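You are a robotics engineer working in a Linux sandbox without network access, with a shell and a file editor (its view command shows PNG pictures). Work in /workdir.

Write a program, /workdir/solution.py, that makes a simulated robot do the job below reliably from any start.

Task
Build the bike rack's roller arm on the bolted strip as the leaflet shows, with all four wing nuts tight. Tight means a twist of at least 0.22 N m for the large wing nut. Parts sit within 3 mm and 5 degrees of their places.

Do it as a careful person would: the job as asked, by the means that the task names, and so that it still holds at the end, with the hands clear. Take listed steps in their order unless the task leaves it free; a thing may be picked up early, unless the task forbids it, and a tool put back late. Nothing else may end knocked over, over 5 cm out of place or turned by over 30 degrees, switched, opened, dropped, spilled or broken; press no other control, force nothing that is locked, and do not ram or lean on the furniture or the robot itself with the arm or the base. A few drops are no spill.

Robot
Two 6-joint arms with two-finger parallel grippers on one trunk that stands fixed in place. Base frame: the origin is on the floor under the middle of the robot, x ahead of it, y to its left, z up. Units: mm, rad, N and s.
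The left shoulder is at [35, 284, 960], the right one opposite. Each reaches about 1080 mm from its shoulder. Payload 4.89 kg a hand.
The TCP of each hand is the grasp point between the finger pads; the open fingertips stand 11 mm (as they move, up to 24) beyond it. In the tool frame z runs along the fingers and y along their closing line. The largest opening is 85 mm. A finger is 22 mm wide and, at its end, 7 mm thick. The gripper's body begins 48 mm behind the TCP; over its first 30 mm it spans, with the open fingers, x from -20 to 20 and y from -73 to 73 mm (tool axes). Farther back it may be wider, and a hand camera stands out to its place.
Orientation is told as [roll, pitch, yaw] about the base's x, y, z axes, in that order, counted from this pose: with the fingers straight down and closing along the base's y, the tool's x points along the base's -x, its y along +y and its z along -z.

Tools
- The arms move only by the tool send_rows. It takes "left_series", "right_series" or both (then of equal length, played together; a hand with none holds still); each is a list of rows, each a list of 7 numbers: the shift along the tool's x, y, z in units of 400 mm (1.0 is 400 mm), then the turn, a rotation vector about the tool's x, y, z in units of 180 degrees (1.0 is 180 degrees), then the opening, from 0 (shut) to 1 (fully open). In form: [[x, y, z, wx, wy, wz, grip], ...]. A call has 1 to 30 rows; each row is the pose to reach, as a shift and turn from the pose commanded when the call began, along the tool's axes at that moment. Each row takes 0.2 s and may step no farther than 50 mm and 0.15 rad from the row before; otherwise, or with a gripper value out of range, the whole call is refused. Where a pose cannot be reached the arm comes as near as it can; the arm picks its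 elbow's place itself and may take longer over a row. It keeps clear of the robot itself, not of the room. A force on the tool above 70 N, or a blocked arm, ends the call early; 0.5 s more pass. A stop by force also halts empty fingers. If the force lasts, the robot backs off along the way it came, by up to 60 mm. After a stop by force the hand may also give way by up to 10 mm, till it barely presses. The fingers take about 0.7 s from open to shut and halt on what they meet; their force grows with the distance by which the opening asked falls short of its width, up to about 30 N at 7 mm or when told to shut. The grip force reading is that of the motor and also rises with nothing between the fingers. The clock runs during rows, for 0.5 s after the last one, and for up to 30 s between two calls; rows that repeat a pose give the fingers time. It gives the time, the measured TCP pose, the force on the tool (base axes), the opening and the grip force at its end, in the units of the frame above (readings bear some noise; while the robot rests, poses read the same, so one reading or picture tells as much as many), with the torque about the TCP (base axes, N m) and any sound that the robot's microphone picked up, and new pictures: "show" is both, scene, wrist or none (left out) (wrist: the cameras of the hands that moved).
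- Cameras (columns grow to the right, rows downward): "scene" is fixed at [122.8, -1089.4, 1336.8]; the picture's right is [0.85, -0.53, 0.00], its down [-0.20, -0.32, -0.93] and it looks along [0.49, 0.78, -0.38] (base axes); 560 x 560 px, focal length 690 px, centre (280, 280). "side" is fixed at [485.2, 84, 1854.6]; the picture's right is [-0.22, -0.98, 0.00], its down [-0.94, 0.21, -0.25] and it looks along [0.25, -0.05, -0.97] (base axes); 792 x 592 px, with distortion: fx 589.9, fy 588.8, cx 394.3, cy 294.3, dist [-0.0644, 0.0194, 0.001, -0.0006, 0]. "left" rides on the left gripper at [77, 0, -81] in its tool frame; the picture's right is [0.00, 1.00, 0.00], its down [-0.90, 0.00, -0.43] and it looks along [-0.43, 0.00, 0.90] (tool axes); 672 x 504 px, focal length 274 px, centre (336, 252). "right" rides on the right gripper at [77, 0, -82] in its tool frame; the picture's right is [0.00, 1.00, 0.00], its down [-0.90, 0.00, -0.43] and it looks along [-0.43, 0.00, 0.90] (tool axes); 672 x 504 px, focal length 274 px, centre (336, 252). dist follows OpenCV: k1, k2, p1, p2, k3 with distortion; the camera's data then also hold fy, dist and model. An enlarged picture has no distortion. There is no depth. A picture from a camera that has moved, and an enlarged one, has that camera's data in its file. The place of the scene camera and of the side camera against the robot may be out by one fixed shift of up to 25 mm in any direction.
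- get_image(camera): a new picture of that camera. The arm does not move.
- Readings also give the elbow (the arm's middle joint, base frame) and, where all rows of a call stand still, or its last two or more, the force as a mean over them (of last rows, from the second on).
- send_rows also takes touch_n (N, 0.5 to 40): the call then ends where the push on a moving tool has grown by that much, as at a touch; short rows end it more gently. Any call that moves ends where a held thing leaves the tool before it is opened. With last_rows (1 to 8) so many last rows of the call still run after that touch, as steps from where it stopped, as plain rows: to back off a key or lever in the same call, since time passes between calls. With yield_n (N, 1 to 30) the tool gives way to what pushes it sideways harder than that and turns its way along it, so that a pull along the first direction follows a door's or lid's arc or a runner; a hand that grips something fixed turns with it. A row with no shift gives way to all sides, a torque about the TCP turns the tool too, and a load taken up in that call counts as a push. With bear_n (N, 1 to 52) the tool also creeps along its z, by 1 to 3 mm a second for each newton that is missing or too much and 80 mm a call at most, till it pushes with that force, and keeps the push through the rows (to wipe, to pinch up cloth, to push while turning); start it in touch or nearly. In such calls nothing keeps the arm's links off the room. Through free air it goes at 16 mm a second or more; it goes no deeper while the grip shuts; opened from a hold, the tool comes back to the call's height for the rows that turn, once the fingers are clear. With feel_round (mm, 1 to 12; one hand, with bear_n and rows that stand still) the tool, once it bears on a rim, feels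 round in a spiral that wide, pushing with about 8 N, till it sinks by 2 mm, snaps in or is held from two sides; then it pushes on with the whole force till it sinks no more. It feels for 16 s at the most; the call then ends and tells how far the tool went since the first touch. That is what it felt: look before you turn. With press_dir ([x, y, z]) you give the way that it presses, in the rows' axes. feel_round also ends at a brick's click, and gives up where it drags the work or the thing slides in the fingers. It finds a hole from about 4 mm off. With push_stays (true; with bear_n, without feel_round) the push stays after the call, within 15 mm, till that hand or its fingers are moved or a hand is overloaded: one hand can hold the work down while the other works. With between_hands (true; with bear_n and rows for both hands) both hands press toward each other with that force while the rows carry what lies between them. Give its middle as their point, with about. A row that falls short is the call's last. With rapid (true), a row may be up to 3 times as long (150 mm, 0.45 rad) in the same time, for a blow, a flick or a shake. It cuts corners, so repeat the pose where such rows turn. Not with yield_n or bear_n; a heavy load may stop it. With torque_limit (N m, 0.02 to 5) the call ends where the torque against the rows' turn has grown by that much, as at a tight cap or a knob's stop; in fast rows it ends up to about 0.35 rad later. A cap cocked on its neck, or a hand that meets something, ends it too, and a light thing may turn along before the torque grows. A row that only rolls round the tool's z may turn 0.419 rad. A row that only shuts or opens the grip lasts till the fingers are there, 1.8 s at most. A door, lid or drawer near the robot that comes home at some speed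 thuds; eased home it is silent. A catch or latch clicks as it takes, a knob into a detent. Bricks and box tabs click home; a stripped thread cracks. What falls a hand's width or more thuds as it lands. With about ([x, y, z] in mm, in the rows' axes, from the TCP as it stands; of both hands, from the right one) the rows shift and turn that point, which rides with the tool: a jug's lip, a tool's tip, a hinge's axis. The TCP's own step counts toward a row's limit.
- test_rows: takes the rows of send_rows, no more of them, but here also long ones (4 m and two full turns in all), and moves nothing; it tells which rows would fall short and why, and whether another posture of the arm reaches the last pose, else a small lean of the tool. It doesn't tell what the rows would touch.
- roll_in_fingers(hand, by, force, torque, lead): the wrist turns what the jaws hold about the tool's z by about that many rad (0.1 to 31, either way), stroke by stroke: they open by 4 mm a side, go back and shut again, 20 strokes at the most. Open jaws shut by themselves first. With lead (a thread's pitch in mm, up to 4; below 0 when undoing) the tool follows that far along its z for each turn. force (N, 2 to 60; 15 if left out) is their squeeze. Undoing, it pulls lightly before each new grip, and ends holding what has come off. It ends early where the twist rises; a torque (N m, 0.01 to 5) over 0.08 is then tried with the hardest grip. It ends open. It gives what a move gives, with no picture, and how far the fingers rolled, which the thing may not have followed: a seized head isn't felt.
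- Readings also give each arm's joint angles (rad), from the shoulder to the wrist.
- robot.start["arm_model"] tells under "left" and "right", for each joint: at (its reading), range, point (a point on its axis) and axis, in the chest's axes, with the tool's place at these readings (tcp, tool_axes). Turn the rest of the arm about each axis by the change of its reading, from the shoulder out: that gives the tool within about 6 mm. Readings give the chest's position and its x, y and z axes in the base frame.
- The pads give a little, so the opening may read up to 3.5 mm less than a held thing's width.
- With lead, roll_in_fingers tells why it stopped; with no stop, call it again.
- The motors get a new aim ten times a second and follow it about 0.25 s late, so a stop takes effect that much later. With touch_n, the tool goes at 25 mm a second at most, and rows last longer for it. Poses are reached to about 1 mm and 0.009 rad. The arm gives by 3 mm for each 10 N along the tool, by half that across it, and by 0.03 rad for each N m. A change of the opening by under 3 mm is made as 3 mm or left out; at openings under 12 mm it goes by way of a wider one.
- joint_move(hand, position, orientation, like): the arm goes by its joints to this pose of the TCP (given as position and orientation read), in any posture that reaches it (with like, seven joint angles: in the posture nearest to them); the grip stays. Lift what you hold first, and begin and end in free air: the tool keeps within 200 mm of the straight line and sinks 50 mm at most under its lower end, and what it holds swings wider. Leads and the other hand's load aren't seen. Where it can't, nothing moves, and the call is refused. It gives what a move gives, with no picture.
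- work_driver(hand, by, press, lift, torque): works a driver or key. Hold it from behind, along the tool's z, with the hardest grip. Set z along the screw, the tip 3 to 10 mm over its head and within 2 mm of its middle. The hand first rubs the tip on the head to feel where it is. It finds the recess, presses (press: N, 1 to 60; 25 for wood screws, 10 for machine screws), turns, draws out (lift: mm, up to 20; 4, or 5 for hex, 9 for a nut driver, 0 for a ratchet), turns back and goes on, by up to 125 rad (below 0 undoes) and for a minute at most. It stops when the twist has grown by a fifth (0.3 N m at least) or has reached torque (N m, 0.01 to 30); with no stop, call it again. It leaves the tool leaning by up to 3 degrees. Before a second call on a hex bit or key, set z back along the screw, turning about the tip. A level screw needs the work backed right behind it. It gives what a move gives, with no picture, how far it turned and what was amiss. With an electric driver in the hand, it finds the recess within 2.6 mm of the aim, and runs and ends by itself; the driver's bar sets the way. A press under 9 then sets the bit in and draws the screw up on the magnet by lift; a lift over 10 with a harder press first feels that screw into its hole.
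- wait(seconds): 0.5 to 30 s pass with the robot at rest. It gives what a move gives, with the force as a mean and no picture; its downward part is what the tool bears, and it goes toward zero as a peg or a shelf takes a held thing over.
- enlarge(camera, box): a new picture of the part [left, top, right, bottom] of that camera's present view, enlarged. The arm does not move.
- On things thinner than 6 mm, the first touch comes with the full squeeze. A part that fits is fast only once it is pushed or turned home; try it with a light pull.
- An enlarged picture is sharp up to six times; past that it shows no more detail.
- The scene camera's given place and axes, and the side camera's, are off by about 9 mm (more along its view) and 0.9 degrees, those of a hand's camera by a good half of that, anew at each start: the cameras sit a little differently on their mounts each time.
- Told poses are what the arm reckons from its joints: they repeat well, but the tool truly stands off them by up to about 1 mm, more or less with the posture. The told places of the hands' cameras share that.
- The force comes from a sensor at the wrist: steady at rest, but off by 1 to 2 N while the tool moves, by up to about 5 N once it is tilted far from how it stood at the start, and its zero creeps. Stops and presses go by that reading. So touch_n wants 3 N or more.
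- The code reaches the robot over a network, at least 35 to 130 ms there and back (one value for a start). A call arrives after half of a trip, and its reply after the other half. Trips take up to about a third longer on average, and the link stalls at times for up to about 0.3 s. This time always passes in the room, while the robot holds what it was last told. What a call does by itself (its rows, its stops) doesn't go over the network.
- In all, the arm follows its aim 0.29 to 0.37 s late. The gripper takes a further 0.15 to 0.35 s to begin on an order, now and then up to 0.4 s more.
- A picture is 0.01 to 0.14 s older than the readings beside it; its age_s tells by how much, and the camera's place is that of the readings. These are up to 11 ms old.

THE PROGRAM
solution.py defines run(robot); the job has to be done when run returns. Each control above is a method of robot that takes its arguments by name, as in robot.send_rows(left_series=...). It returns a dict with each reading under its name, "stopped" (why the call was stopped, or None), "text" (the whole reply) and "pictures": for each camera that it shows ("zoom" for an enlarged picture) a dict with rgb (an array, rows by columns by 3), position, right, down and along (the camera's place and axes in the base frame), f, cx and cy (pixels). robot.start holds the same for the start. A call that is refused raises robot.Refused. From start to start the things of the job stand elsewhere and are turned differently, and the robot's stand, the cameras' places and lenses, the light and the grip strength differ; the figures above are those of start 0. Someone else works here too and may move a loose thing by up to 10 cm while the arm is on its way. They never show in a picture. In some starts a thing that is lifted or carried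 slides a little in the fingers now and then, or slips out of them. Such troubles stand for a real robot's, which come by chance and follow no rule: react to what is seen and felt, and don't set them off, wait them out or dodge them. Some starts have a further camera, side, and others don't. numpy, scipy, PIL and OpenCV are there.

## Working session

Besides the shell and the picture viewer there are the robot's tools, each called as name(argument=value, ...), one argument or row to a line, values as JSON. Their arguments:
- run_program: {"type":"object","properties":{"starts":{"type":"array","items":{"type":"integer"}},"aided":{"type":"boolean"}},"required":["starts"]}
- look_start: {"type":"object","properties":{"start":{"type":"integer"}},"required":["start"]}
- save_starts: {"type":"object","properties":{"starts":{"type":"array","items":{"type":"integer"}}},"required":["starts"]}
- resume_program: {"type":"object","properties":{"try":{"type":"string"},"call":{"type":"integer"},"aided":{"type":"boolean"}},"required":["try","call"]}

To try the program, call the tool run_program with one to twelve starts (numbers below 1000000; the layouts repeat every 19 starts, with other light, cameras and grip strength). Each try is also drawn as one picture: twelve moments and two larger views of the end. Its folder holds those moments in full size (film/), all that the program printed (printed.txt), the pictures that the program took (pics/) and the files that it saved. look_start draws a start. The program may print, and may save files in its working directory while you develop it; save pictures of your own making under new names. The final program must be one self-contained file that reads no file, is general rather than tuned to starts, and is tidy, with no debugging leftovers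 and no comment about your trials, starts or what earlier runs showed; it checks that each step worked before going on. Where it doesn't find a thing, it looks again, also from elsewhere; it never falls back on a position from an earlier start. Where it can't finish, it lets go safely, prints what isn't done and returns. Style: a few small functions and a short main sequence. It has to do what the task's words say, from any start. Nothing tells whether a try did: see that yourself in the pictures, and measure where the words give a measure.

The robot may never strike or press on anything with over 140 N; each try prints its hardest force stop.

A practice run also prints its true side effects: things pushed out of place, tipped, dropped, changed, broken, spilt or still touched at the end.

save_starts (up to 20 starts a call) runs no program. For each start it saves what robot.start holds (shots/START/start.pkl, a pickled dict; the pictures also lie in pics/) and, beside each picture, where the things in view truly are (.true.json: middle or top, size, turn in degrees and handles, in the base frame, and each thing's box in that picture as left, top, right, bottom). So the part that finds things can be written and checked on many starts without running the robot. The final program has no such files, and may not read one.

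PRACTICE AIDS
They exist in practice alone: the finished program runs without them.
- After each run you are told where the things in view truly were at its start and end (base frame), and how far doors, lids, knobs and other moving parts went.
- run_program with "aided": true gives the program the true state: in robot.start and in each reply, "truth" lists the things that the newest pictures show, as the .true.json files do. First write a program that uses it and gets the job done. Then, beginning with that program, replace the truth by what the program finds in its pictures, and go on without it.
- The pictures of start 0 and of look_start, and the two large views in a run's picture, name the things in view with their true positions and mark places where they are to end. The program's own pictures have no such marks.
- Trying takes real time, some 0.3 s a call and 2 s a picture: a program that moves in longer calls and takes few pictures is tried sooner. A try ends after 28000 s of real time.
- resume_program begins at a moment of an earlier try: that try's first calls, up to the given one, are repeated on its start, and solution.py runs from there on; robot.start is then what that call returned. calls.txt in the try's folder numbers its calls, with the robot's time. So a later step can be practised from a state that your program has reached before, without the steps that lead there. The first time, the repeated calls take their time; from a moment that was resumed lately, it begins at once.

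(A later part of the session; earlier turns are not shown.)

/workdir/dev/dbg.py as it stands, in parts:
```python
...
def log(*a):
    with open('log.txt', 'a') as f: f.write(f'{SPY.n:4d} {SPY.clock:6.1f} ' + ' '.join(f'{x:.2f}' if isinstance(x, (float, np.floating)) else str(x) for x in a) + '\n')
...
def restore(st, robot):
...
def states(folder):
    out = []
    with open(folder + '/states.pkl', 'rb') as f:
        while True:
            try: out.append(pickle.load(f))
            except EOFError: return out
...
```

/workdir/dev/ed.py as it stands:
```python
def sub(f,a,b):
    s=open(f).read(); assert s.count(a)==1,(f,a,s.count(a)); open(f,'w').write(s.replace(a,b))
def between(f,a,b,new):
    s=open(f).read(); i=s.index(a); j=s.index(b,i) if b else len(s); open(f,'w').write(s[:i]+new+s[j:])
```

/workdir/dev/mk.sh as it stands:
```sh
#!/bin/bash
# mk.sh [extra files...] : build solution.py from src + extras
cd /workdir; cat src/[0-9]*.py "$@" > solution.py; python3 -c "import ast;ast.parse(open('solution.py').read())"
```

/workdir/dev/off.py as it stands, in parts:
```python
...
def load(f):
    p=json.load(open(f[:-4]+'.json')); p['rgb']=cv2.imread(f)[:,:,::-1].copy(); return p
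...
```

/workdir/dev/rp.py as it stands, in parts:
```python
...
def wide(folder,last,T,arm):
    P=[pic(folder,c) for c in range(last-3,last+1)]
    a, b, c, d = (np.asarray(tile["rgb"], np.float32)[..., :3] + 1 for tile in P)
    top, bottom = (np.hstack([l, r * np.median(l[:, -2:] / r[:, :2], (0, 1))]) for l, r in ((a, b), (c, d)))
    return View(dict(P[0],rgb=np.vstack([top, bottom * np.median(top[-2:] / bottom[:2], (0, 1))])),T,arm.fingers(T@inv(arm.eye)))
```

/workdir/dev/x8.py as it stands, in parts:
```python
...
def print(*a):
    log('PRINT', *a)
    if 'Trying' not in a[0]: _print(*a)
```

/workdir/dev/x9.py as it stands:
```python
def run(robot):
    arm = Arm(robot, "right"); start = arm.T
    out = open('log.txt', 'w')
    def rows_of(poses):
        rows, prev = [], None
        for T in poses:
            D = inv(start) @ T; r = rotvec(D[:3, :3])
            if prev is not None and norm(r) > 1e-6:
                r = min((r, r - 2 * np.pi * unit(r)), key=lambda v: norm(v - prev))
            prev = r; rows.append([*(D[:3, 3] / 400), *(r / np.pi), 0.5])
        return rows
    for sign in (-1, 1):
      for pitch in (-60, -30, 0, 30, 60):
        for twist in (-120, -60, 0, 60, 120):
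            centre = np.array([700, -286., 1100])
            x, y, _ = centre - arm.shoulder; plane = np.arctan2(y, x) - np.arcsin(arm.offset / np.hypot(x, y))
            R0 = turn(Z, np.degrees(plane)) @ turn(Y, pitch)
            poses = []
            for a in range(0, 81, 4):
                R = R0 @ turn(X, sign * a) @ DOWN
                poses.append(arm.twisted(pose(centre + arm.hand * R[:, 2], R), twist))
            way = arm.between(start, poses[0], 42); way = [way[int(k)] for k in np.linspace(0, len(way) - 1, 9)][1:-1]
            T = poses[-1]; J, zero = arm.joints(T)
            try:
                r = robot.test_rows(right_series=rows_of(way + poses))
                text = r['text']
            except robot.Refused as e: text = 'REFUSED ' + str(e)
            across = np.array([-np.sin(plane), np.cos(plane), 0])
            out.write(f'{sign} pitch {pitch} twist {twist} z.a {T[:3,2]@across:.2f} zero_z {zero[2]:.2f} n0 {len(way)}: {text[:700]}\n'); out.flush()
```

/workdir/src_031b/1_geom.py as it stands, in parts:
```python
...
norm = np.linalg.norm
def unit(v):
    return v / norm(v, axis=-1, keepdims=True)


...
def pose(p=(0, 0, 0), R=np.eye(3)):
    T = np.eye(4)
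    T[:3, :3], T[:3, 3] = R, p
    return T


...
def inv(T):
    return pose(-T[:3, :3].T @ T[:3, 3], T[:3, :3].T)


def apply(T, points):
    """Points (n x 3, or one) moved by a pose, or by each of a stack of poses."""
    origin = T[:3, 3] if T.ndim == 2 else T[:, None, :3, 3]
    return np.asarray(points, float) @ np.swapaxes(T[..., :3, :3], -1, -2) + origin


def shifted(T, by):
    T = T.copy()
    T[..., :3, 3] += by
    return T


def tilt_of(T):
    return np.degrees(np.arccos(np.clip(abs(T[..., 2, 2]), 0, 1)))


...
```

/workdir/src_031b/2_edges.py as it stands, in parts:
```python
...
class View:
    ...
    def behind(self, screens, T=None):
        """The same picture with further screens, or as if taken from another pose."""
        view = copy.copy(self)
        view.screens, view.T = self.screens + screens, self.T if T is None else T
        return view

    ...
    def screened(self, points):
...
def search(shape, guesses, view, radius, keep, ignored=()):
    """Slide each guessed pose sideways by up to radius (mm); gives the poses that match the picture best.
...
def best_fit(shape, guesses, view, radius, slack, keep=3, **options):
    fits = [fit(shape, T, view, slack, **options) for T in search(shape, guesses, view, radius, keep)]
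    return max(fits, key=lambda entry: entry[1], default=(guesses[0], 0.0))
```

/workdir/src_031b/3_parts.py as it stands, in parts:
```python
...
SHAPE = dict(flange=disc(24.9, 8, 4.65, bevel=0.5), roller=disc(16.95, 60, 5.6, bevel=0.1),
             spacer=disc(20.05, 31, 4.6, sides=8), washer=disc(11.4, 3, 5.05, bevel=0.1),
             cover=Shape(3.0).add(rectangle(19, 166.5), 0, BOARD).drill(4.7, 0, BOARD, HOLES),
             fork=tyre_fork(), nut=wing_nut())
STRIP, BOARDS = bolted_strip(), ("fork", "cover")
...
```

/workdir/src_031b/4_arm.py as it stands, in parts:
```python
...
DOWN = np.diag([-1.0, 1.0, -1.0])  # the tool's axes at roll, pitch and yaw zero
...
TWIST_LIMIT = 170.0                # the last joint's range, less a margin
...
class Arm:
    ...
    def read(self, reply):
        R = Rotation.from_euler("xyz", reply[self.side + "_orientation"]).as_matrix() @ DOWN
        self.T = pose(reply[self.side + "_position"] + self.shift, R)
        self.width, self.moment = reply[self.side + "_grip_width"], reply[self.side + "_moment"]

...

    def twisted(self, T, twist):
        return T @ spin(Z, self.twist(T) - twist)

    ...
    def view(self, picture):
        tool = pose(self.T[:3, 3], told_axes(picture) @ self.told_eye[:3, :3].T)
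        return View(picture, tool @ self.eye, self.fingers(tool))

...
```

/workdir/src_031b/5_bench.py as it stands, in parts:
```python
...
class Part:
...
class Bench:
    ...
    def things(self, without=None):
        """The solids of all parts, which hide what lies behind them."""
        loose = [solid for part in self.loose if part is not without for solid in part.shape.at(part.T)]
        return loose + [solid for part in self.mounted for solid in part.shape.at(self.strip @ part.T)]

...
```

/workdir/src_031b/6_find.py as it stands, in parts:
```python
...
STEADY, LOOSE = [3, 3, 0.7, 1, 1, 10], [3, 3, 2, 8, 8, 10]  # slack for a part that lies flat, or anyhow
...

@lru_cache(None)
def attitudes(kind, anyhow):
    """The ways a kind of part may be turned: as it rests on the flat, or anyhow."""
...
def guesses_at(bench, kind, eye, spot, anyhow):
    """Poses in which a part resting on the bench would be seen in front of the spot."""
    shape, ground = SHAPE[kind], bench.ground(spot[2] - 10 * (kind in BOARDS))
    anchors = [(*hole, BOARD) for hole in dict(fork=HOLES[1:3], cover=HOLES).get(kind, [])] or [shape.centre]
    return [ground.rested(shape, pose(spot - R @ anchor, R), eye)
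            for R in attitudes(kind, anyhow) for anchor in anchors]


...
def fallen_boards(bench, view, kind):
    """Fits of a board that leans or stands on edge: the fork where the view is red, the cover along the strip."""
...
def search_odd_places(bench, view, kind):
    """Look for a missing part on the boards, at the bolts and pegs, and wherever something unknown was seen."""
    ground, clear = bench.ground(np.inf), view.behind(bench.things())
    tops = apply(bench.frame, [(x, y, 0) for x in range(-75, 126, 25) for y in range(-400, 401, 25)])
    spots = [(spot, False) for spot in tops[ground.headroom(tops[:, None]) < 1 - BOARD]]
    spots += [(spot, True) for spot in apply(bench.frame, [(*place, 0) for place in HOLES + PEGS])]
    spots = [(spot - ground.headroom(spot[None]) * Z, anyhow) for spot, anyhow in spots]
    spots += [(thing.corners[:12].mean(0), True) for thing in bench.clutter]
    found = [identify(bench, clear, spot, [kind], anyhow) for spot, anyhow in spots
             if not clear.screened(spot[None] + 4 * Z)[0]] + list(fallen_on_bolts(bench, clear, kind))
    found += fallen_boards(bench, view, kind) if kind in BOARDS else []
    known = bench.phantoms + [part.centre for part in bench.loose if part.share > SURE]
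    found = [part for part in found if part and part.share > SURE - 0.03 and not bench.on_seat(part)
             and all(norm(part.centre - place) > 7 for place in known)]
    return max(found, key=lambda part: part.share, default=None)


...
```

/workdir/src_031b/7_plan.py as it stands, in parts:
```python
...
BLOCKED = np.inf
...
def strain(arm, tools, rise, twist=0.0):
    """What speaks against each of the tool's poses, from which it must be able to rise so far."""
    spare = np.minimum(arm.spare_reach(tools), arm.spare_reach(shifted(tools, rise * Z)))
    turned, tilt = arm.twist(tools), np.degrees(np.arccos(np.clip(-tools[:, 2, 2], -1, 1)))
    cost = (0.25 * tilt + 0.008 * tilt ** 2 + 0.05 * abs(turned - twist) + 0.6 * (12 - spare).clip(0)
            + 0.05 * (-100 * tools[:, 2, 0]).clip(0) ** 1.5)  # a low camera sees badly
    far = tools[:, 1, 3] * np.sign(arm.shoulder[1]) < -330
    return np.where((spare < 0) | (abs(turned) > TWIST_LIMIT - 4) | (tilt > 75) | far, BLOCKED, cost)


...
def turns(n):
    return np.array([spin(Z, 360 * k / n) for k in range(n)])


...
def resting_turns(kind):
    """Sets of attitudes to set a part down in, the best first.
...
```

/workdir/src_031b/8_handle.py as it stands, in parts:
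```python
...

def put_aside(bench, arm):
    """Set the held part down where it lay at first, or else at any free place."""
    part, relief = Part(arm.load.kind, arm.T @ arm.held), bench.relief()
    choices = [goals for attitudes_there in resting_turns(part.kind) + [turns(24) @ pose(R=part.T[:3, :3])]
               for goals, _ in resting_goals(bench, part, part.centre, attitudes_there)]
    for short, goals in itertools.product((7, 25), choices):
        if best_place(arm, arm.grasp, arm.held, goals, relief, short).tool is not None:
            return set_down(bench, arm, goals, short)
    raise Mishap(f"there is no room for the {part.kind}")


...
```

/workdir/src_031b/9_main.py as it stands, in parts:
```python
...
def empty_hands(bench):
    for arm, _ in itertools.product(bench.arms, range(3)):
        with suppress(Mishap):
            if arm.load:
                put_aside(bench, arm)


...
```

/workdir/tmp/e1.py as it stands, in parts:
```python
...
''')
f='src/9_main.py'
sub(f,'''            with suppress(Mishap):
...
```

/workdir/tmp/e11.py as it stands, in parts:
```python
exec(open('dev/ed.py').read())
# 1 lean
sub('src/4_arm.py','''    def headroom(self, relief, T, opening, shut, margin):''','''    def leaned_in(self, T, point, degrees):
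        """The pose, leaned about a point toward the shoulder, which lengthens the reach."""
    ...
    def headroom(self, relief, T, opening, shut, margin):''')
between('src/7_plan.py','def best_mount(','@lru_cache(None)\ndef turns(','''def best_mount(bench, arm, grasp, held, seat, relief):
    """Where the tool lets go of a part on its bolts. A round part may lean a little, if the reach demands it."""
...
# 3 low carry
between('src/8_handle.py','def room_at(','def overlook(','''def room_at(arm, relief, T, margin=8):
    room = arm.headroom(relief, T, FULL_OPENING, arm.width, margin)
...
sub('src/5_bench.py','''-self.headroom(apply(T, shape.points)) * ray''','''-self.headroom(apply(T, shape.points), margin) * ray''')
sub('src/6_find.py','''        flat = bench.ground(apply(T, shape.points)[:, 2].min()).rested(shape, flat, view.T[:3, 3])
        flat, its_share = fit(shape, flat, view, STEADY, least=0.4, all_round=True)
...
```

```bash
cd /workdir; python3 - <<'E'
exec(open('dev/ed.py').read())
f='dev/x9.py'
sub(f,'for sign in (-1, 1):','for sign, G in ((-1, 0.3), (-1, 0.65), (-1, 1.0)):')
sub(f,'for pitch in (-60, -30, 0, 30, 60):','for pitch in (0,):')
sub(f,'for twist in (-120, -60, 0, 60, 120):','for twist in range(-165, 166, 15):')
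sub(f,'0.5])','G])')
sub(f,"f'{sign} pitch","f'{G} pitch")
sub(f,"{text[:700]}","{text[:60]}")
E
bash dev/mk.sh dev/x9.py
```

```text
(no output)
```

run_program(
  starts=[2],
)

```text
start 2: the program ran to its end; ended at 5 s after 69 calls; force stops 0; side effects: none; picture: runs/033_start2/film.png
truly, at the start (base frame, mm): tyre flange middle [564.0, 284.0, 756.0], turned 64.0 degrees; tyre flange middle [664.0, 276.0, 756.0], turned -15.0 degrees; oiled roller middle [658.0, -83.0, 782.0], turned 68.0 degrees; tyre flange middle [547.0, 197.0, 756.0], turned -13.0 degrees; tyre flange middle [705.0, 202.0, 756.0], turned -74.0 degrees; oiled roller middle [639.0, -23.0, 782.0], turned -133.0 degrees; short spacer middle [541.0, -434.0, 767.0], turned 159.0 degrees; short spacer middle [796.0, -592.0, 767.0], turned 105.0 degrees; short spacer middle [805.0, -457.0, 767.0], turned -90.0 degrees; short spacer middle [661.0, -449.0, 767.0], turned 173.0 degrees; tyre fork middle [792.0, 165.0, 771.0], turned -90.0 degrees; cover strip middle [820.0, -165.0, 771.0], turned -90.0 degrees; wide washer middle [720.0, -400.0, 765.0], turned -90.0 degrees; wide washer middle [720.0, -455.0, 765.0], turned -90.0 degrees; wide washer middle [720.0, -510.0, 765.0], turned -90.0 degrees; wide washer middle [720.0, -565.0, 765.0], turned -90.0 degrees
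truly, at the end (base frame, mm): tyre flange middle [564.0, 284.0, 756.0], turned 64.0 degrees; tyre flange middle [664.0, 276.0, 756.0], turned -15.0 degrees; oiled roller middle [658.0, -83.0, 782.0], turned 68.0 degrees; tyre flange middle [547.0, 197.0, 756.0], turned -13.0 degrees; tyre flange middle [705.0, 202.0, 756.0], turned -74.0 degrees; oiled roller middle [639.0, -23.0, 782.0], turned -133.0 degrees; short spacer middle [541.0, -434.0, 767.0], turned 159.0 degrees; short spacer middle [796.0, -592.0, 767.0], turned 105.0 degrees; short spacer middle [805.0, -457.0, 767.0], turned -90.0 degrees; short spacer middle [661.0, -449.0, 767.0], turned 173.0 degrees; tyre fork middle [792.0, 165.0, 771.0], turned -90.0 degrees; cover strip middle [820.0, -165.0, 771.0], turned -90.0 degrees; wide washer middle [720.0, -400.0, 765.0], turned -90.0 degrees; wide washer middle [720.0, -455.0, 765.0], turned -90.0 degrees; wide washer middle [720.0, -510.0, 765.0], turned -90.0 degrees; wide washer middle [720.0, -565.0, 765.0], turned -90.0 degrees
```

```bash
cd /workdir; python3 - <<'E'
import re
for l in open('runs/033_start2/log.txt'):
    m=re.search(r'short: row (\d+)',l); w=l.split()
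    print(w[0],w[4],(int(m.group(1))-8)*4 if m else '-',end=' | ')
E
```

```text
0.3 -165 - | 0.3 -150 - | 0.3 -135 - | 0.3 -120 76 | 0.3 -105 68 | 0.3 -90 64 | 0.3 -75 60 | 0.3 -60 60 | 0.3 -45 60 | 0.3 -30 60 | 0.3 -15 - | 0.3 0 - | 0.3 15 - | 0.3 30 - | 0.3 45 - | 0.3 60 76 | 0.3 75 68 | 0.3 90 64 | 0.3 105 60 | 0.3 120 60 | 0.3 135 60 | 0.3 150 60 | 0.3 165 - | 0.65 -165 - | 0.65 -150 - | 0.65 -135 - | 0.65 -120 76 | 0.65 -105 68 | 0.65 -90 64 | 0.65 -75 60 | 0.65 -60 60 | 0.65 -45 60 | 0.65 -30 60 | 0.65 -15 - | 0.65 0 - | 0.65 15 - | 0.65 30 - | 0.65 45 - | 0.65 60 76 | 0.65 75 68 | 0.65 90 64 | 0.65 105 60 | 0.65 120 60 | 0.65 135 60 | 0.65 150 60 | 0.65 165 - | 1.0 -165 - | 1.0 -150 - | 1.0 -135 - | 1.0 -120 76 | 1.0 -105 68 | 1.0 -90 64 | 1.0 -75 60 | 1.0 -60 60 | 1.0 -45 60 | 1.0 -30 60 | 1.0 -15 - | 1.0 0 - | 1.0 15 - | 1.0 30 - | 1.0 45 - | 1.0 60 76 | 1.0 75 68 | 1.0 90 64 | 1.0 105 60 | 1.0 120 60 | 1.0 135 60 | 1.0 150 60 | 1.0 165 - | 
```

```bash
cd /workdir; python3 - <<'E'
exec(open('dev/ed.py').read())
sub('src/4_arm.py','''    def twisted(self, T, twist):''','''    def fold(self, T):
        """How nearly the hand points back across the wrist, where it would meet its own arm; 1 at most."""
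        joints = self.joints(T)[0]
        return (unit(joints[..., 2, :] - joints[..., 1, :]) * T[..., :3, 2]).sum(-1)

    def twisted(self, T, twist):''')
sub('src/7_plan.py','''    return np.where((spare < 0) | (abs(turned) > TWIST_LIMIT - 4) | (tilt > 75) | far, BLOCKED, cost)''',
'''    wrenched = (abs(turned) > TWIST_LIMIT - 4) | (tilt > 75) | (arm.fold(tools) > 0.8)
    return np.where((spare < 0) | wrenched | far, BLOCKED, cost)''')
sub('src/8_handle.py','''def put_aside(bench, arm):
    """Set the held part down where it lay at first, or else at any free place."""
    part, relief = Part(arm.load.kind, arm.T @ arm.held), bench.relief()
    choices = [goals for attitudes_there in resting_turns(part.kind) + [turns(24) @ pose(R=part.T[:3, :3])]
''','''def put_aside(bench, arm, neatly):
    """Set the held part down where it lay at first, or else at any free place; if not neatly, with the hand upright."""
    part, relief = Part(arm.load.kind, arm.T @ arm.held), bench.relief()
    as_held = turns(24) @ pose(R=(arm.T[:3, :3] if neatly else DOWN) @ arm.held[:3, :3])
    choices = [goals for attitudes_there in resting_turns(part.kind) * neatly + [as_held]
''')
sub('src/9_main.py','''    for arm, _ in itertools.product(bench.arms, range(3)):
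        with suppress(Mishap):
            if arm.load:
                put_aside(bench, arm)''','''    for arm, neatly in itertools.product(bench.arms, (True, True, False, False)):
        with suppress(Mishap):
            if arm.load:
                put_aside(bench, arm, neatly)''')
E
grep -n "def unit" -A3 src/1_geom.py; OMP_NUM_THREADS=1 timeout 500 python3 tmp/a2.py; cat dev/v5.py; grep -n "DROP" runs/031_start7017/log.txt; head -40 runs/031_start7017/log.txt | cut -c1-200
```

```text
22:def unit(v):
23-    return v / norm(v, axis=-1, keepdims=True)
24-
25-
7009 right 260 tilt 24 twist -58 True 0 0
  place 97 [ 741. -458.  773.] z [-0.25, 0.9, -0.36] x [-0.1, 0.35, 0.93] tilt 69 twist -20 z.across 0.67 [[801.0, -675.0, 860.0], [758.0, -652.0, 947.0], [693.0, -769.0, 947.0]] zero [0.43, -0.23, -0.87]
  place 136 [ 741. -458.  776.] z [-0.25, 0.91, -0.34] x [-0.09, 0.33, 0.94] tilt 70 twist -19 z.across 0.67 [[801.0, -677.0, 859.0], [761.0, -655.0, 948.0], [696.0, -772.0, 948.0]] zero [0.4, -0.22, -0.89]
7015 right 279 tilt 13 twist -1 False 0 0
  place 14 [712. 116. 781.] z [-0.05, -0.06, -1.0] x [0.5, -0.87, 0.03] tilt 4 twist 89 z.across -0.03 [[723.0, 131.0, 1022.0], [637.0, 80.0, 1029.0], [706.0, -36.0, 1029.0]] zero [0.86, 0.51, -0.07]
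  place 10 [713. 112. 780.] z [-0.0, -0.09, -1.0] x [-0.77, -0.64, 0.06] tilt 5 twist 8 z.across -0.08 [[714.0, 135.0, 1021.0], [629.0, 83.0, 1026.0], [698.0, -31.0, 1026.0]] zero [0.85, 0.52, -0.05]
7006 right 247 tilt 24 twist 139 True 0 0
  place 94 [ 740. -459.  773.] z [-0.25, 0.9, -0.37] x [-0.1, 0.35, 0.93] tilt 69 twist -21 z.across 0.67 [[799.0, -676.0, 861.0], [756.0, -652.0, 948.0], [691.0, -770.0, 948.0]] zero [0.43, -0.24, -0.87]
  place 114 [ 740. -459.  775.] z [-0.25, 0.9, -0.35] x [-0.09, 0.34, 0.94] tilt 70 twist -20 z.across 0.67 [[800.0, -678.0, 859.0], [759.0, -655.0, 947.0], [694.0, -773.0, 947.0]] zero [0.41, -0.23, -0.88]
7002 left 266 tilt 0 twist 40 True 0 0
  place 23 [833. 261. 777.] z [-0.44, -0.17, -0.88] x [-0.83, -0.3, 0.47] tilt 28 twist -11 z.across 0.09 [[939.0, 302.0, 991.0], [850.0, 300.0, 1036.0], [847.0, 434.0, 1036.0]] zero [0.89, 0.02, -0.45]
  place 1 [832. 260. 780.] z [-0.05, -0.01, -1.0] x [-1.0, -0.0, 0.05] tilt 3 twist -33 z.across 0.02 [[843.0, 262.0, 1022.0], [743.0, 265.0, 1027.0], [748.0, 399.0, 1027.0]] zero [1.0, -0.03, -0.05]
# v5.py folder:call ... wide views with loose parts drawn
exec(open('dev/rp.py').read())
ims=[]
for a in sys.argv[1:]:
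    f,c=a.split(':'); folder='runs/'+f; S=states(folder); c=int(c)
    st=[s for s in S if s['call']==c and s['tag'] in('stock','odd')][-1]
    nxt=S[[id(s) for s in S].index(id(st))+1]
    b=restore(nxt,None); b0=restore(st,None); arm=min(b0.arms,key=lambda a:norm((a.T@a.eye-st['view'])[:3,3]))
    v=wide(folder,c,st['view'],arm)
    im=draw(v,[(p.shape,p.T) for p in b.loose]); im=cv2.resize(im,(800,600),interpolation=cv2.INTER_AREA); ims.append(label(im,a))
sheet(ims,2 if len(ims)>1 else 1)
30:  42  105.9 PRINT DROP flange row 14 [-50.  70. 128.]
   0    0.0 cwd /workdir/runs/031_start7017 22:55:20
  14   17.3 stock 11.7s lacks ['spacer', 'nut'] clutter 0 co0.91 fo0.81 wa0.60 wa0.60 wa0.60 wa0.60 nu0.68 ro0.84 ro0.79 fl0.72 fl0.74 fl0.77 fl0.80
  14   17.3 stock 16.1s lacks ['nut'] clutter 10 co0.92 fo0.81 wa0.90 wa0.89 wa0.84 wa0.79 nu0.68 ro0.84 ro0.79 fl0.72 fl0.74 fl0.77 fl0.80 nu0.59 nu0.77 sp0.82 sp0.80 sp0.77 sp0.86 nu0.54
  14   17.3 === seat 0 flange [141.5  15. ] cpu 30 22:57:35
  14   17.3 pick flange right cost 14 tilt 2 twist 2 open 64 grasp 0 
  17   54.8   locate flange 26 0.67 d[ 1.1 -0.2 -0.3] a[ 1.8 -0.9 -0.2] at [-55.  333.3   4.2] r0 e90
  18   59.0    feel free left [ 0.2  0.3 -0.3] F [ 0.1 -0.3  0.7] 
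  19   59.0   locate flange 7 0.74 d[ 0.3  0.2 -0.5] a[-0.1  0.2  2.6] at [-54.8 333.5   3.7] r0 e90
  20   60.3    settle 1 [-0.1  0.1  0.5] 0.38
  21   62.7    shut 48.80 F [ 0.  -0.4  0.2]
  21   62.7   picked True w 48.80 of 50
  23   66.6   hold True tight 0.79 broad 0.79 d[-0.   0.   0.1] a[-0.1 -0.3 -0. ] w 48.80
  23   66.6   bolts 0.87 d[0.3 0.2 0. ] a[-0.  0.  0.] total d[0.3 0.2 0. ] a[-0.  0.  0.]
  27   71.6    settle 3 [ 0.2  0.2 -0.2] 0.48
  28   75.1    feel touch left [-0.6 -0.3 48.2] F [-0.2  0.1 -0.8] 
  29   76.9    feel touch left [ 0.3 -0.2 48.5] F [-0.4  0.1  0.2] 
  30   78.8    feel touch left [ 0.5  0.4 48.7] F [ 0.4 -0.8  1.6] 
  31   80.6    feel touch left [ 0.1  0.  48.7] F [-0.8 -0.8  0.9] 
  32   85.9    feel free left [ 0.2 -0.1 -0.5] F [-0.6  0.4  1. ] 
  34   87.5   seated 0.1 0.78 d[-0.1 -1.   0.1] a[-0.  -0.2 -0. ]
  34   87.5 === seat 1 flange [-141.5   15. ] cpu 32 22:59:05
  34   87.5 pick flange right cost 15 tilt 3 twist 2 open 64 grasp 0 
  37   93.6   locate flange 26 0.68 d[ 1.2  0.3 -0.7] a[2.  1.7 2.6] at [-178.   308.6    4.1] r-0 e90
  38   97.9    feel free left [-0.2 -0.  -0.2] F [ 0.3  0.  -0.5] 
  39   97.9   locate flange 7 0.68 d[ 0.3 -0.1 -0.3] a[-0.  -0.3  1.1] at [-177.7  308.5    3.8] r0 e90
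  40   99.1    settle 1 [ 0.2 -0.3 -0.2] 0.34
  41  101.3    shut 50.00 F [ 0.2 -0.3  0.3]
  41  101.3   picked True w 50.00 of 50
  41  101.3   inward flange [-177.4  308.3    3.8] [0.  0.  9.8] [37.4  0.1 15.8]
  42  105.9 PRINT DROP flange row 14 [-50.  70. 128.]
  42  105.9 PRINT Trying again: dropped.
  48  117.0 stock 12.8s lacks ['flange', 'roller', 'nut'] clutter 12 co0.92 fo0.87 wa0.90 wa0.89 wa0.84 wa0.79 nu0.47 ro0.79 fl0.74 fl0.80 nu0.59 nu0.77 sp0.85 sp0.80 sp0.87 sp0.86 nu0.65
  48  117.0 odd 3.1s flange 0.68 [ -13. -158.   39.] t61
  48  117.0 stock 12.6s lacks ['roller', 'nut'] clutter 12 co0.92 fo0.87 wa0.90 wa0.89 wa0.84 wa0.79 nu0.54 ro0.79 fl0.74 fl0.80 nu0.59 nu0.77 sp0.85 sp0.80 sp0.87 sp0.86 nu0.65 fl0.77/61
  48  117.0 pick flange right cost 47 tilt 16 twist 92 open 64 grasp 6 
  52  158.5   locate flange 26 0.70 d[22.4  4.6 -0.6] a[-20.6  43.3  68.6] at [   9.6 -153.6   38.8] r-44 e13
  52  158.5   picked False w 64.10 of 50
  52  158.5 pick flange right cost 74 tilt 32 twist -5 open 64 grasp 5 
  55  167.3   locate flange 26 0.70 d[ -8.1 -14.2   8.2] a[ 17.   -2.5 -87.6] at [   1.4 -167.7   47. ] r-33 e4
  55  167.3   picked False w 64.10 of 50
```

```bash
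cd /workdir; OMP_NUM_THREADS=1 timeout 200 python3 dev/v5.py 031_start7017:48 031_start7017:144; cat src/2_edges.py | sed -n 130,247p
```

```text
        eye, e = apply(inv(T), self.T[:3, 3]), shape.edges
        front1, front2 = (((eye - e[:, :3]) * e[:, k:k + 3]).sum(1) > 0 for k in (6, 9))
        e = e[np.where(e[:, 12] > 0, front1 ^ front2, front1 | front2)]
        if len(shape.solids) > 1:
            e = e[~np.any([solid.hides(e[:, :3], eye, -0.25) for solid in shape.solids], 0)]
        points = apply(T, e[:, :3])
        uv, seen = self.project(points), ~self.screened(points)
        along = self.project(apply(T, e[:, :3] + 0.1 * e[:, 3:6])) - uv + 1e-9
        length = norm(along, axis=1)
        return e[seen, :3], uv[seen], unit(along[seen, ::-1]) * [1, -1], length[seen] / length.sum()

    def find_edges(self, uv, normal, span):
        """For each edge point the best edge in the picture within span (pixels), and its clearness."""
        s = np.arange(-int(span) - 2, int(span) + 3)
        line = uv[:, None] + s[None, :, None] * normal[:, None]
        profile = sum(sample(self.light, line + k * normal[:, None, ::-1] * [1, -1]) for k in (-2, 0, 2)) / 3
        profile *= 3.6 * (profile.mean(1, keepdims=True) + 0.003) ** -0.77
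        slope = norm(profile[:, 2:] - profile[:, :-2], axis=2)
        left, mid, right, s = slope[:, :-2], slope[:, 1:-1], slope[:, 2:], s[2:-2]
        clear = np.where((mid >= left) & (mid > right), mid ** 2 / (mid ** 2 + 0.5 ** 2), 0)
        best = (clear * np.exp(-(s / span) ** 2)).argmax(1)
        a, b, c, clear = (v[np.arange(len(best)), best] for v in (left, mid, right, clear))
        offset = s[best] + np.clip(0.5 * (c - a) / np.maximum(2 * b - a - c, 1e-6), -0.5, 0.5)
        return uv + offset[:, None] * normal, clear

    def top_view(self, image, frame, xs, ys):
        """The image laid on the frame's plane z = 0, and where it has any content."""
        uv = self.project(apply(frame, np.stack(np.broadcast_arrays(xs[:, None], ys[None], 0.0), -1)))
        return sample(image, uv), self.inside(uv)


def sample(image, uv):
    uv = uv.astype(np.float32)
    return cv2.remap(image, uv[..., 0], uv[..., 1], cv2.INTER_LINEAR, borderMode=cv2.BORDER_REPLICATE)


def shrunk(image, k, blur):
    return cv2.GaussianBlur(cv2.resize(image, None, fx=k, fy=k, interpolation=cv2.INTER_AREA), (0, 0), blur)


def blot(image, uv, pen):
    """Blank out the hull of these pixels."""
    hull = cv2.convexHull(np.rint(uv).astype(np.int32))
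    cv2.fillConvexPoly(image, hull, 0)
    cv2.polylines(image, [hull], True, 0, pen)


def fit(shape, T, view, slack, axes=np.eye(3), least=0.0, all_round=False):
    """Fit a shape's pose to a view; it may shift (3 x mm) and turn (3 x degrees) by about slack along the axes.

    Gives the pose and the share of the edges in view (of at least so much of all) that the picture bears out.
    With all_round, that share is low unless edges of every direction are borne out."""
    sigma, x = np.r_[slack[:3], np.radians(slack[3:])] + 1e-6, np.zeros(6)
    steps, centre = np.diag([0.1] * 3 + [0.002] * 3), apply(T, shape.centre)
    scale = view.f / max(apply(inv(view.T), centre)[2], 30)

    def nudged(by):
        R = turn(axes @ by[3:])
        return pose(centre + axes @ by[:3] - R @ centre, R) @ T

    for reach in (3, 2, 1.2, 0.7, 0.5):
        points, uv, normal, weight = view.visible_edges(shape, nudged(x))
        if len(points) < 15:
            return T, 0.0
        found, clear = view.find_edges(uv, normal, max(reach * scale, 1.5))
        e, *moved = (((view.project(apply(nudged(at), points)) - found) * normal).sum(1) / scale
                     for at in (x, *(x + steps)))
        J, dx = (np.array(moved) - e).T / steps.sum(0), np.zeros(6)
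        for width in (1, 0.5, 0.3):
            w = clear * weight / weight.mean() / (1 + ((e + J @ dx) / (width * reach)) ** 2) ** 2 / (0.5 * reach) ** 2
            dx = -np.linalg.solve(J.T * w @ J + np.diag(sigma ** -2), J.T * w @ e + x / sigma ** 2)
        x += dx
    support = clear * np.exp(-0.5 * ((e + J @ dx) / max(0.35, 0.9 / scale)) ** 2)
    facing = weight * (ring(1, 24) @ normal.T) ** 4 + 1e-9
    weakest = (facing @ support / facing.sum(1)).min() if all_round else 1
    return nudged(x), min(weight @ support / max(weight.sum(), least), weakest + 0.25)


def search(shape, guesses, view, radius, keep, ignored=()):
    """Slide each guessed pose sideways by up to radius (mm); gives the poses that match the picture best.

    What is seen of the ignored solids does not count."""
    camera, outline = inv(view.T), apply(guesses[0], shape.points)
    scale = view.f / max(apply(camera, outline.mean(0))[2], 30)
    pixels, margin = view.project(outline), 1.3 * scale * (radius + 25)
    low = np.clip(pixels.min(0) - margin, 0, view.size - 20).astype(int)
    high = np.clip(pixels.max(0) + margin, low + 20, view.size).astype(int)
    step = 1.3 if radius < 12 else max(2.0, radius / 17)
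    k = min(1.0, 2 / step / scale)
    tone = shrunk(view.tone[low[1]:high[1], low[0]:high[0]], k, 0.6)
    g = (cv2.Sobel(tone, cv2.CV_32F, 1, 0) + 1j * cv2.Sobel(tone, cv2.CV_32F, 0, 1)) / 4
    field = (g * g).sum(2) / ((abs(g) ** 2).sum(2) + 0.7 ** 2)  # the edges' doubled directions
    field = np.dstack([field.real, field.imag]).astype(np.float32)
    for solid in ignored:
        blot(field, (view.project(solid.corners) - low + 0.5) * k - 0.5, 3)
    field = cv2.GaussianBlur(field, (0, 0), 1.2)
    ticks = np.arange(-(radius // step), radius // step + 1) * step
    shifts = np.array([(x, y, 0) for x in ticks for y in ticks if np.hypot(x, y) <= radius + 0.6])
    ranked = []
    for T in guesses:
        points, _, normal, length = view.visible_edges(shape, T)
        if len(points) < 15:
            continue
        some = np.searchsorted(length.cumsum(), np.linspace(0.005, 0.995, 50 + len(points) // 8) * length.sum())
        doubled = (normal[some] @ [1, 1j]) ** 2
        weight = np.exp(3 * (doubled[:, None] / doubled).real).sum(1) ** -0.5  # rare directions count more
        q = (apply(camera @ T, points[some]) + (shifts @ camera[:3, :3].T)[:, None]).astype(np.float32)
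        seen = sample(field, (q[..., :2] / q[..., 2:] * view.f + view.centre - low + 0.5) * k - 0.5)
        match = (seen[..., 0] * doubled.real + seen[..., 1] * doubled.imag) @ weight / weight.sum()
        ranked.append((match.max(), shifted(T, shifts[match.argmax()])))
    return [T for _, T in sorted(ranked, key=lambda entry: -entry[0])[:keep]]


def best_fit(shape, guesses, view, radius, slack, keep=3, **options):
    fits = [fit(shape, T, view, slack, **options) for T in search(shape, guesses, view, radius, keep)]
    return max(fits, key=lambda entry: entry[1], default=(guesses[0], 0.0))
```

View /workdir/tmp/s1.png

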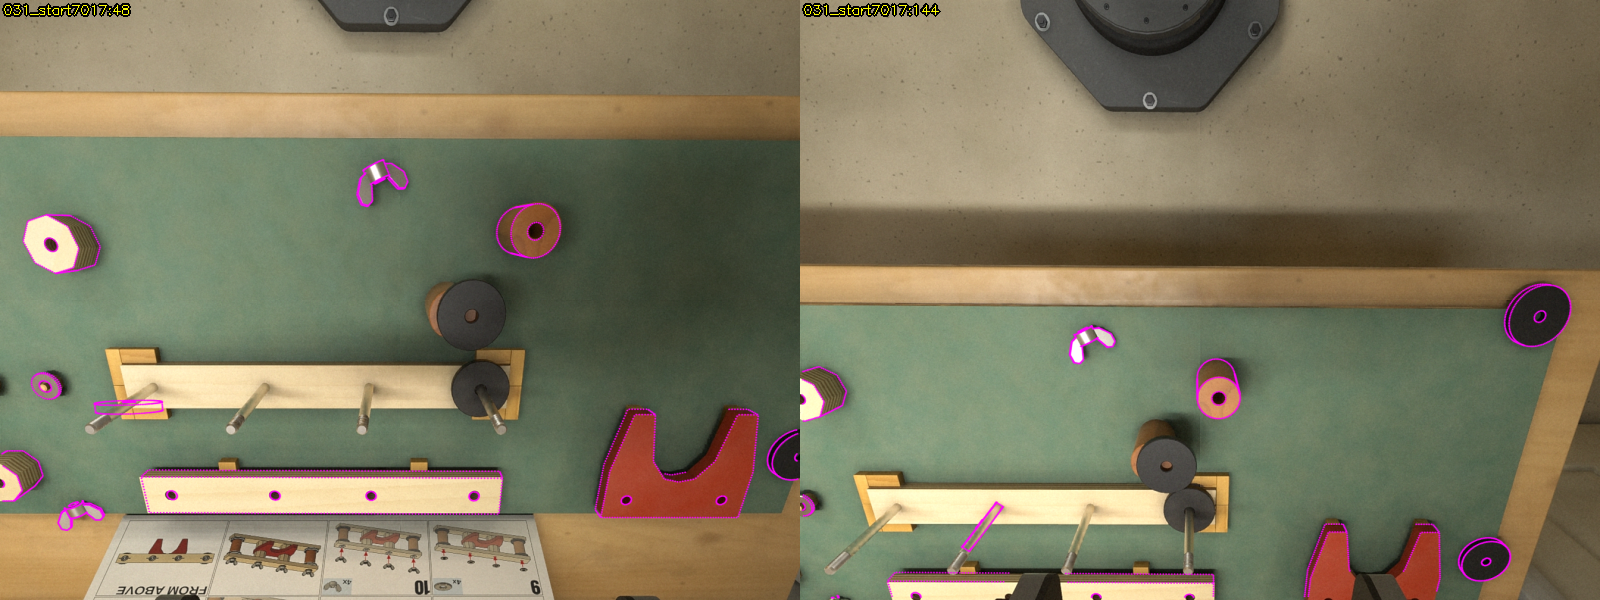

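```bash
cd /workdir; python3 - <<'E'
exec(open('dev/ed.py').read())
sub('src/6_find.py','''@lru_cache(None)
def tumbles(kind):''','''def fallen_on_parts(bench, view, kind):
    """Parts of a kind fitted to the things that were not made out, as if they lay on top of a spacer or a roller."""
    eye = view.T[:3, 3]
    for spot, height in itertools.product([thing.corners[:12].mean(0) for thing in bench.clutter], (31, 60)):
        if not view.screened(spot[None] + 4 * Z)[0]:
            lift = height * (eye - spot) / (eye - spot)[2]
            guesses = [shifted(T, lift) for T in guesses_at(bench, kind, eye, spot, False)]
            yield Part(kind, *best_fit(SHAPE[kind], guesses, view, 28, STEADY, least=0.8, all_round=True))


@lru_cache(None)
def tumbles(kind):''')
sub('src/6_find.py','''    found += fallen_boards(bench, view, kind) if kind in BOARDS else []
''','''    found += (fallen_boards if kind in BOARDS else fallen_on_parts)(bench, view, kind)
''')
E
cat > tmp/a3.py <<'E'
exec(open('dev/rp.py').read())
import re
for folder in sys.argv[1:]:
    S=states(folder); L=open(folder+'/log.txt').read().split('\n')
    for st in S:
        if st['tag']!='odd': continue
        line=[l for l in L if l.split()[:1]==[str(st['call'])] and ' odd ' in l]
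        if not line: continue
        kind=line[0].split()[4]
        if kind in BOARDS: continue
        b=restore(st,None); arm=min(b.arms,key=lambda a:norm((a.T@a.eye-st['view'])[:3,3]))
        v=wide(folder,st['call'],st['view'],arm); t=time.process_time()
        F=list(fallen_on_parts(b,v.behind(b.things()),kind))
        p=max(F,key=lambda p:p.share,default=None)
        print(folder[5:],st['call'],'%.1fs'%(time.process_time()-t),kind,p and ('%.2f'%p.share,apply(inv(b.frame),p.centre).round().tolist()),'| was',' '.join(line[0].split()[5:]),flush=True)
E
nproc; ls -d runs/031* runs/030* runs/028* runs/027* | OMP_NUM_THREADS=1 timeout 550 xargs -P 4 -n 1 python3 tmp/a3.py 2>&1 | sort | cut -c1-150; grep -n "SURE =\|SEEN" src/2_edges.py | head
```

```text
2
027_start138 413 5.2s nut ('0.30', [132.0, -551.0, 56.0]) | was 
027_start138 578 1.1s nut ('0.12', [36.0, -36.0, 39.0]) | was 
027_start138 583 3.7s nut ('0.28', [5.0, -515.0, 56.0]) | was 
027_start143 315 0.0s nut None | was 
027_start143 320 0.0s nut None | was 
027_start143 325 0.0s nut None | was 
027_start143 330 0.0s nut None | was 
027_start143 335 0.0s nut None | was 
027_start143 575 8.9s nut ('0.36', [-132.0, -590.0, 56.0]) | was 
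027_start143 580 10.3s nut ('0.35', [-125.0, -595.0, 56.0]) | was 
027_start143 585 10.1s nut ('0.31', [108.0, -611.0, 27.0]) | was 
027_start143 590 3.9s nut ('0.30', [24.0, -539.0, 27.0]) | was 
027_start143 595 0.0s nut None | was 
027_start143 601 0.0s nut None | was 
027_start143 606 0.9s nut ('0.09', [43.0, -98.0, 68.0]) | was 
027_start143 611 0.9s nut ('0.19', [90.0, -61.0, 68.0]) | was 
027_start143 616 0.0s nut None | was 
027_start144 510 10.0s nut ('0.35', [-121.0, -598.0, 56.0]) | was 
027_start144 515 9.6s nut ('0.36', [-128.0, -603.0, 27.0]) | was 
027_start144 520 9.3s nut ('0.30', [140.0, -573.0, 27.0]) | was 
027_start144 525 2.8s nut ('0.30', [74.0, -530.0, 30.0]) | was 
027_start144 530 0.0s nut None | was 
027_start144 536 0.0s nut None | was 
027_start144 541 1.0s nut ('0.11', [56.0, -91.0, 68.0]) | was 
027_start144 546 0.0s nut None | was 
027_start144 551 0.0s nut None | was 
027_start162 385 10.6s nut ('0.36', [31.0, -550.0, 27.0]) | was 
027_start5054 460 0.0s washer None | was 0.67 [ 3. -68. 109.] t1
027_start5054 547 9.2s nut ('0.30', [30.0, -547.0, 27.0]) | was 
027_start5054 95 0.0s roller None | was 0.70 [ 94. -135. 44.] t90
028_start179 531 10.3s nut ('0.30', [27.0, -545.0, 27.0]) | was 
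028_start179 552 2.6s nut ('0.19', [87.0, -537.0, 27.0]) | was 
028_start179 557 5.6s nut ('0.33', [5.0, -516.0, 56.0]) | was 
028_start179 562 10.3s nut ('0.31', [33.0, -548.0, 27.0]) | was 
031_start7001 351 0.0s washer None | was 
031_start7001 356 0.0s washer None | was 
031_start7001 361 0.4s washer ('0.36', [34.0, -577.0, 20.0]) | was 
031_start7001 545 11.4s nut ('0.34', [131.0, -564.0, 27.0]) | was 
031_start7001 591 10.1s nut ('0.36', [28.0, -548.0, 27.0]) | was 
031_start7001 596 9.9s nut ('0.32', [45.0, -544.0, 27.0]) | was 
031_start7001 601 2.9s nut ('0.29', [69.0, -541.0, 27.0]) | was 
031_start7001 637 12.9s nut ('0.36', [133.0, -566.0, 27.0]) | was 
031_start7002 109 0.0s roller None | was 
031_start7002 114 0.0s roller None | was 
031_start7002 119 0.0s roller None | was 
031_start7002 559 0.0s nut None | was 
031_start7002 564 0.0s nut None | was 
031_start7002 569 0.0s nut None | was 
031_start7002 574 0.0s nut None | was 
031_start7002 580 5.7s nut ('0.28', [23.0, -538.0, 26.0]) | was 
031_start7002 585 0.0s nut None | was 
031_start7002 590 9.6s nut ('0.30', [33.0, -550.0, 27.0]) | was 
031_start7002 596 0.0s nut None | was 
031_start7002 602 9.3s nut ('0.34', [-134.0, -602.0, 27.0]) | was 
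031_start7002 630 0.0s nut None | was 
031_start7002 635 0.0s nut None | was 
031_start7002 640 0.0s nut None | was 
031_start7002 645 0.0s nut None | was 
031_start7002 650 0.0s nut None | was 
031_start7002 656 0.0s nut None | was 
031_start7002 661 4.7s nut ('0.33', [22.0, -537.0, 27.0]) | was 
031_start7002 666 9.3s nut ('0.30', [-107.0, -512.0, 27.0]) | was 
031_start7002 671 9.9s nut ('0.38', [-133.0, -602.0, 27.0]) | was 
031_start7002 77 0.0s roller None | was 0.56 [ 93. 137. 44.] t90
031_start7002 82 0.0s roller None | was 
031_start7002 87 0.0s roller None | was 
031_start7002 92 0.0s roller None | was 
031_start7003 132 0.0s roller None | was 
031_start7003 236 0.0s flange None | was 0.60 [ 3. 55. 40.] t90
031_start7003 241 0.0s flange None | was 0.60 [ 2. 61. 40.] t90
031_start7003 356 0.0s spacer None | was 
031_start7003 361 0.8s spacer ('0.39', [-79.0, -78.0, 46.0]) | was 0.95 [-67. -64. 24.] t40
031_start7004 120 0.2s roller ('0.51', [98.0, 196.0, 48.0]) | was 0.64 [ 59. 155. 33.] t56
031_start7004 594 0.9s nut ('0.12', [45.0, 26.0, 42.0]) | was 
031_start7004 599 0.0s nut None | was 
031_start7004 604 0.9s nut ('0.14', [20.0, 13.0, 71.0]) | was 
031_start7004 609 0.0s nut None | was 
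031_start7004 631 0.9s nut ('0.07', [28.0, 31.0, 68.0]) | was 
031_start7004 84 0.2s roller ('0.48', [96.0, 195.0, 48.0]) | was 0.61 [ 95. 134. 45.] t90
031_start7005 111 0.2s roller ('0.47', [54.0, 156.0, 48.0]) | was 0.65 [ 98. 135. 44.] t90
031_start7005 139 0.2s roller ('0.43', [55.0, 155.0, 77.0]) | was 0.72 [ 60. 157. 32.] t59
031_start7005 32 0.0s flange None | was 0.70 [ -8. -157. 37.] t57
031_start7005 48 0.2s flange ('0.19', [119.0, -554.0, 51.0]) | was 0.65 [ 3. 55. 41.] t90
031_start7005 501 11.3s nut ('0.34', [134.0, -565.0, 27.0]) | was 
031_start7005 525 5.6s nut ('0.24', [134.0, -563.0, 27.0]) | was 
031_start7005 53 0.5s flange ('0.48', [-99.0, -510.0, 51.0]) | was 0.65 [ 3. 54. 41.] t90
031_start7006 113 0.1s roller ('0.48', [52.0, 161.0, 48.0]) | was 0.64 [ 52. 160. 39.] t51
031_start7006 414 0.0s washer None | was 0.77 [ 6. -85. 108.] t1
031_start7006 502 11.7s nut ('0.39', [-159.0, -67.0, 39.0]) | was 
031_start7008 531 9.6s nut ('0.33', [134.0, -566.0, 27.0]) | was 
031_start7008 552 10.7s nut ('0.32', [30.0, -546.0, 27.0]) | was 
031_start7008 640 1.9s nut ('0.20', [85.0, -542.0, 26.0]) | was 
031_start7008 645 10.2s nut ('0.34', [110.0, -614.0, 26.0]) | was 
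031_start7008 66 0.0s roller None | was 
031_start7009 312 0.0s washer None | was 0.73 [ 4. -158. 109.] t0
031_start7009 62 0.0s roller None | was 0.83 [ 92. 137. 44.] t89
031_start7013 411 1.0s nut ('0.28', [33.0, 73.0, 71.0]) | was 
031_start7013 473 10.2s nut ('0.31', [28.0, -546.0, 27.0]) | was 
031_start7015 334 0.0s washer None | was 0.67 [ 8. -38. 116.] t37
031_start7015 383 8.2s nut ('0.32', [30.0, -549.0, 27.0]) | was 
031_start7015 478 10.7s nut ('0.32', [143.0, -577.0, 27.0]) | was 
031_start7017 104 0.1s flange ('0.73', [-69.0, 123.0, 63.0]) | was 0.65 [ -17. -126. 40.] t88
031_start7017 113 0.1s flange ('0.74', [-68.0, 123.0, 64.0]) | was 0.63 [ 5. 56. 40.] t90
031_start7017 122 0.1s flange ('0.73', [-69.0, 123.0, 65.0]) | was 0.60 [10. 64. 40.] t79
031_start7017 127 0.1s flange ('0.69', [-70.0, 123.0, 63.0]) | was 0.56 [ -2. -50. 40.] t90
031_start7017 132 0.1s flange ('0.74', [-68.0, 123.0, 64.0]) | was 0.67 [ 4. -54. 40.] t89
031_start7017 138 0.1s flange ('0.22', [139.0, -228.0, 44.0]) | was 
031_start7017 144 0.1s flange ('0.71', [-68.0, 123.0, 64.0]) | was 0.70 [ 7. -50. 40.] t89
031_start7017 153 0.2s flange ('0.72', [-68.0, 124.0, 64.0]) | was 0.59 [11. 30. 40.] t79
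031_start7017 158 0.1s flange ('0.22', [139.0, -228.0, 44.0]) | was 0.55 [ 29. -147. 40.] t87
031_start7017 164 0.1s flange ('0.68', [-70.0, 123.0, 63.0]) | was 0.61 [ -2. -57. 39.] t90
031_start7017 170 0.5s flange ('0.47', [-101.0, -509.0, 51.0]) | was 0.61 [ 4. -35. 40.] t90
031_start7017 175 0.2s flange ('0.37', [-70.0, 119.0, 63.0]) | was 0.64 [ 9. -41. 40.] t89
031_start7017 183 0.2s flange ('0.74', [-68.0, 123.0, 64.0]) | was 0.57 [ 20. -143. 40.] t78
031_start7017 188 0.1s flange ('0.22', [139.0, -227.0, 44.0]) | was 
031_start7017 194 0.1s flange ('0.69', [-69.0, 123.0, 63.0]) | was 0.62 [ -3. -56. 40.] t90
031_start7017 200 0.5s flange ('0.45', [-101.0, -509.0, 51.0]) | was 0.64 [ 4. -35. 40.] t90
031_start7017 48 0.1s flange ('0.69', [-68.0, 123.0, 63.0]) | was 0.68 [ -13. -158. 39.] t61
031_start7017 66 0.0s flange None | was 0.63 [ 3. 57. 39.] t90
031_start7017 78 0.1s flange ('0.73', [-69.0, 123.0, 63.0]) | was 0.59 [ 2. -153. 40.] t90
031_start7017 87 0.0s flange None | was 0.59 [ 6. 60. 40.] t90
031_start7017 92 0.3s flange ('0.47', [-101.0, -509.0, 51.0]) | was 0.64 [ 3. 54. 40.] t90
031_start7018 509 11.2s nut ('0.30', [94.0, -590.0, 55.0]) | was 
031_start7018 514 9.4s nut ('0.28', [107.0, -612.0, 27.0]) | was 
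90:SEEN, SURE = 0.45, 0.58  # shares of a shape's edges that a picture bears out
```

```bash
cd /workdir; python3 - <<'E'
exec(open('dev/ed.py').read())
sub('src/6_find.py','''    found += (fallen_boards if kind in BOARDS else fallen_on_parts)(bench, view, kind)
''','''    found += fallen_boards(bench, view, kind) if kind in BOARDS else []
    found += fallen_on_parts(bench, clear, kind) if kind in ("flange", "spacer") else []
''')
E
cat > tmp/a4.py <<'E'
exec(open('dev/rp.py').read())
for folder in sys.argv[1:]:
    if not os.path.exists(folder+'/states.pkl'): continue
    S=states(folder); L=open(folder+'/log.txt').read().split('\n'); seen=set()
    for st in S:
        if st['tag']!='stock': continue
        b=restore(st,None)
        line=[l for l in L if l.split()[:1]==[str(st['call'])] and ' odd ' in l and '[' in l]
        if not line or not b.loose: continue
        p=b.loose[-1]
        if p.kind in ('flange','washer') and ('%.2f'%p.share) in line[0]:
            print(folder[5:],st['call'],p.kind,'%.2f'%p.share,apply(inv(b.frame),p.centre).round().tolist(),'t%.0f'%tilt_of(p.T),'facing %.2f'%abs(p.T[:3,2]@unit(p.centre-st['view'][:3,3])))
E
OMP_NUM_THREADS=1 timeout 500 python3 tmp/a4.py runs/031* runs/030* runs/028* runs/027* runs/025* runs/024*
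```

```text
031_start7003 236 flange 0.60 [3.0, 55.0, 40.0] t90 facing 0.01
031_start7003 241 flange 0.60 [2.0, 61.0, 40.0] t90 facing 0.01
031_start7005 32 flange 0.70 [-8.0, -157.0, 37.0] t57 facing 0.00
031_start7005 48 flange 0.65 [3.0, 55.0, 41.0] t90 facing 0.01
031_start7005 53 flange 0.65 [3.0, 54.0, 41.0] t90 facing 0.01
031_start7006 414 washer 0.77 [6.0, -85.0, 108.0] t1 facing 0.96
031_start7009 312 washer 0.73 [4.0, -158.0, 109.0] t0 facing 0.91
031_start7015 334 washer 0.67 [8.0, -38.0, 116.0] t37 facing 0.58
031_start7017 48 flange 0.68 [-13.0, -158.0, 39.0] t61 facing 0.01
031_start7017 66 flange 0.63 [3.0, 57.0, 39.0] t90 facing 0.01
031_start7017 78 flange 0.59 [2.0, -153.0, 40.0] t90 facing 0.02
031_start7017 87 flange 0.59 [6.0, 60.0, 40.0] t90 facing 0.01
031_start7017 92 flange 0.64 [3.0, 54.0, 40.0] t90 facing 0.01
031_start7017 104 flange 0.65 [-17.0, -126.0, 40.0] t88 facing 0.01
031_start7017 113 flange 0.63 [5.0, 56.0, 40.0] t90 facing 0.01
031_start7017 122 flange 0.60 [10.0, 64.0, 40.0] t79 facing 0.00
031_start7017 127 flange 0.56 [-2.0, -50.0, 40.0] t90 facing 0.01
031_start7017 132 flange 0.67 [4.0, -54.0, 40.0] t89 facing 0.02
031_start7017 144 flange 0.70 [7.0, -50.0, 40.0] t89 facing 0.01
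031_start7017 153 flange 0.59 [11.0, 30.0, 40.0] t79 facing 0.01
031_start7017 158 flange 0.55 [29.0, -147.0, 40.0] t87 facing 0.01
031_start7017 164 flange 0.61 [-2.0, -57.0, 39.0] t90 facing 0.01
031_start7017 170 flange 0.61 [4.0, -35.0, 40.0] t90 facing 0.01
031_start7017 175 flange 0.64 [9.0, -41.0, 40.0] t89 facing 0.01
031_start7017 183 flange 0.57 [20.0, -143.0, 40.0] t78 facing 0.01
031_start7017 194 flange 0.62 [-3.0, -56.0, 40.0] t90 facing 0.01
031_start7017 200 flange 0.64 [4.0, -35.0, 40.0] t90 facing 0.01
027_start5054 460 washer 0.67 [3.0, -68.0, 109.0] t1 facing 0.96
```

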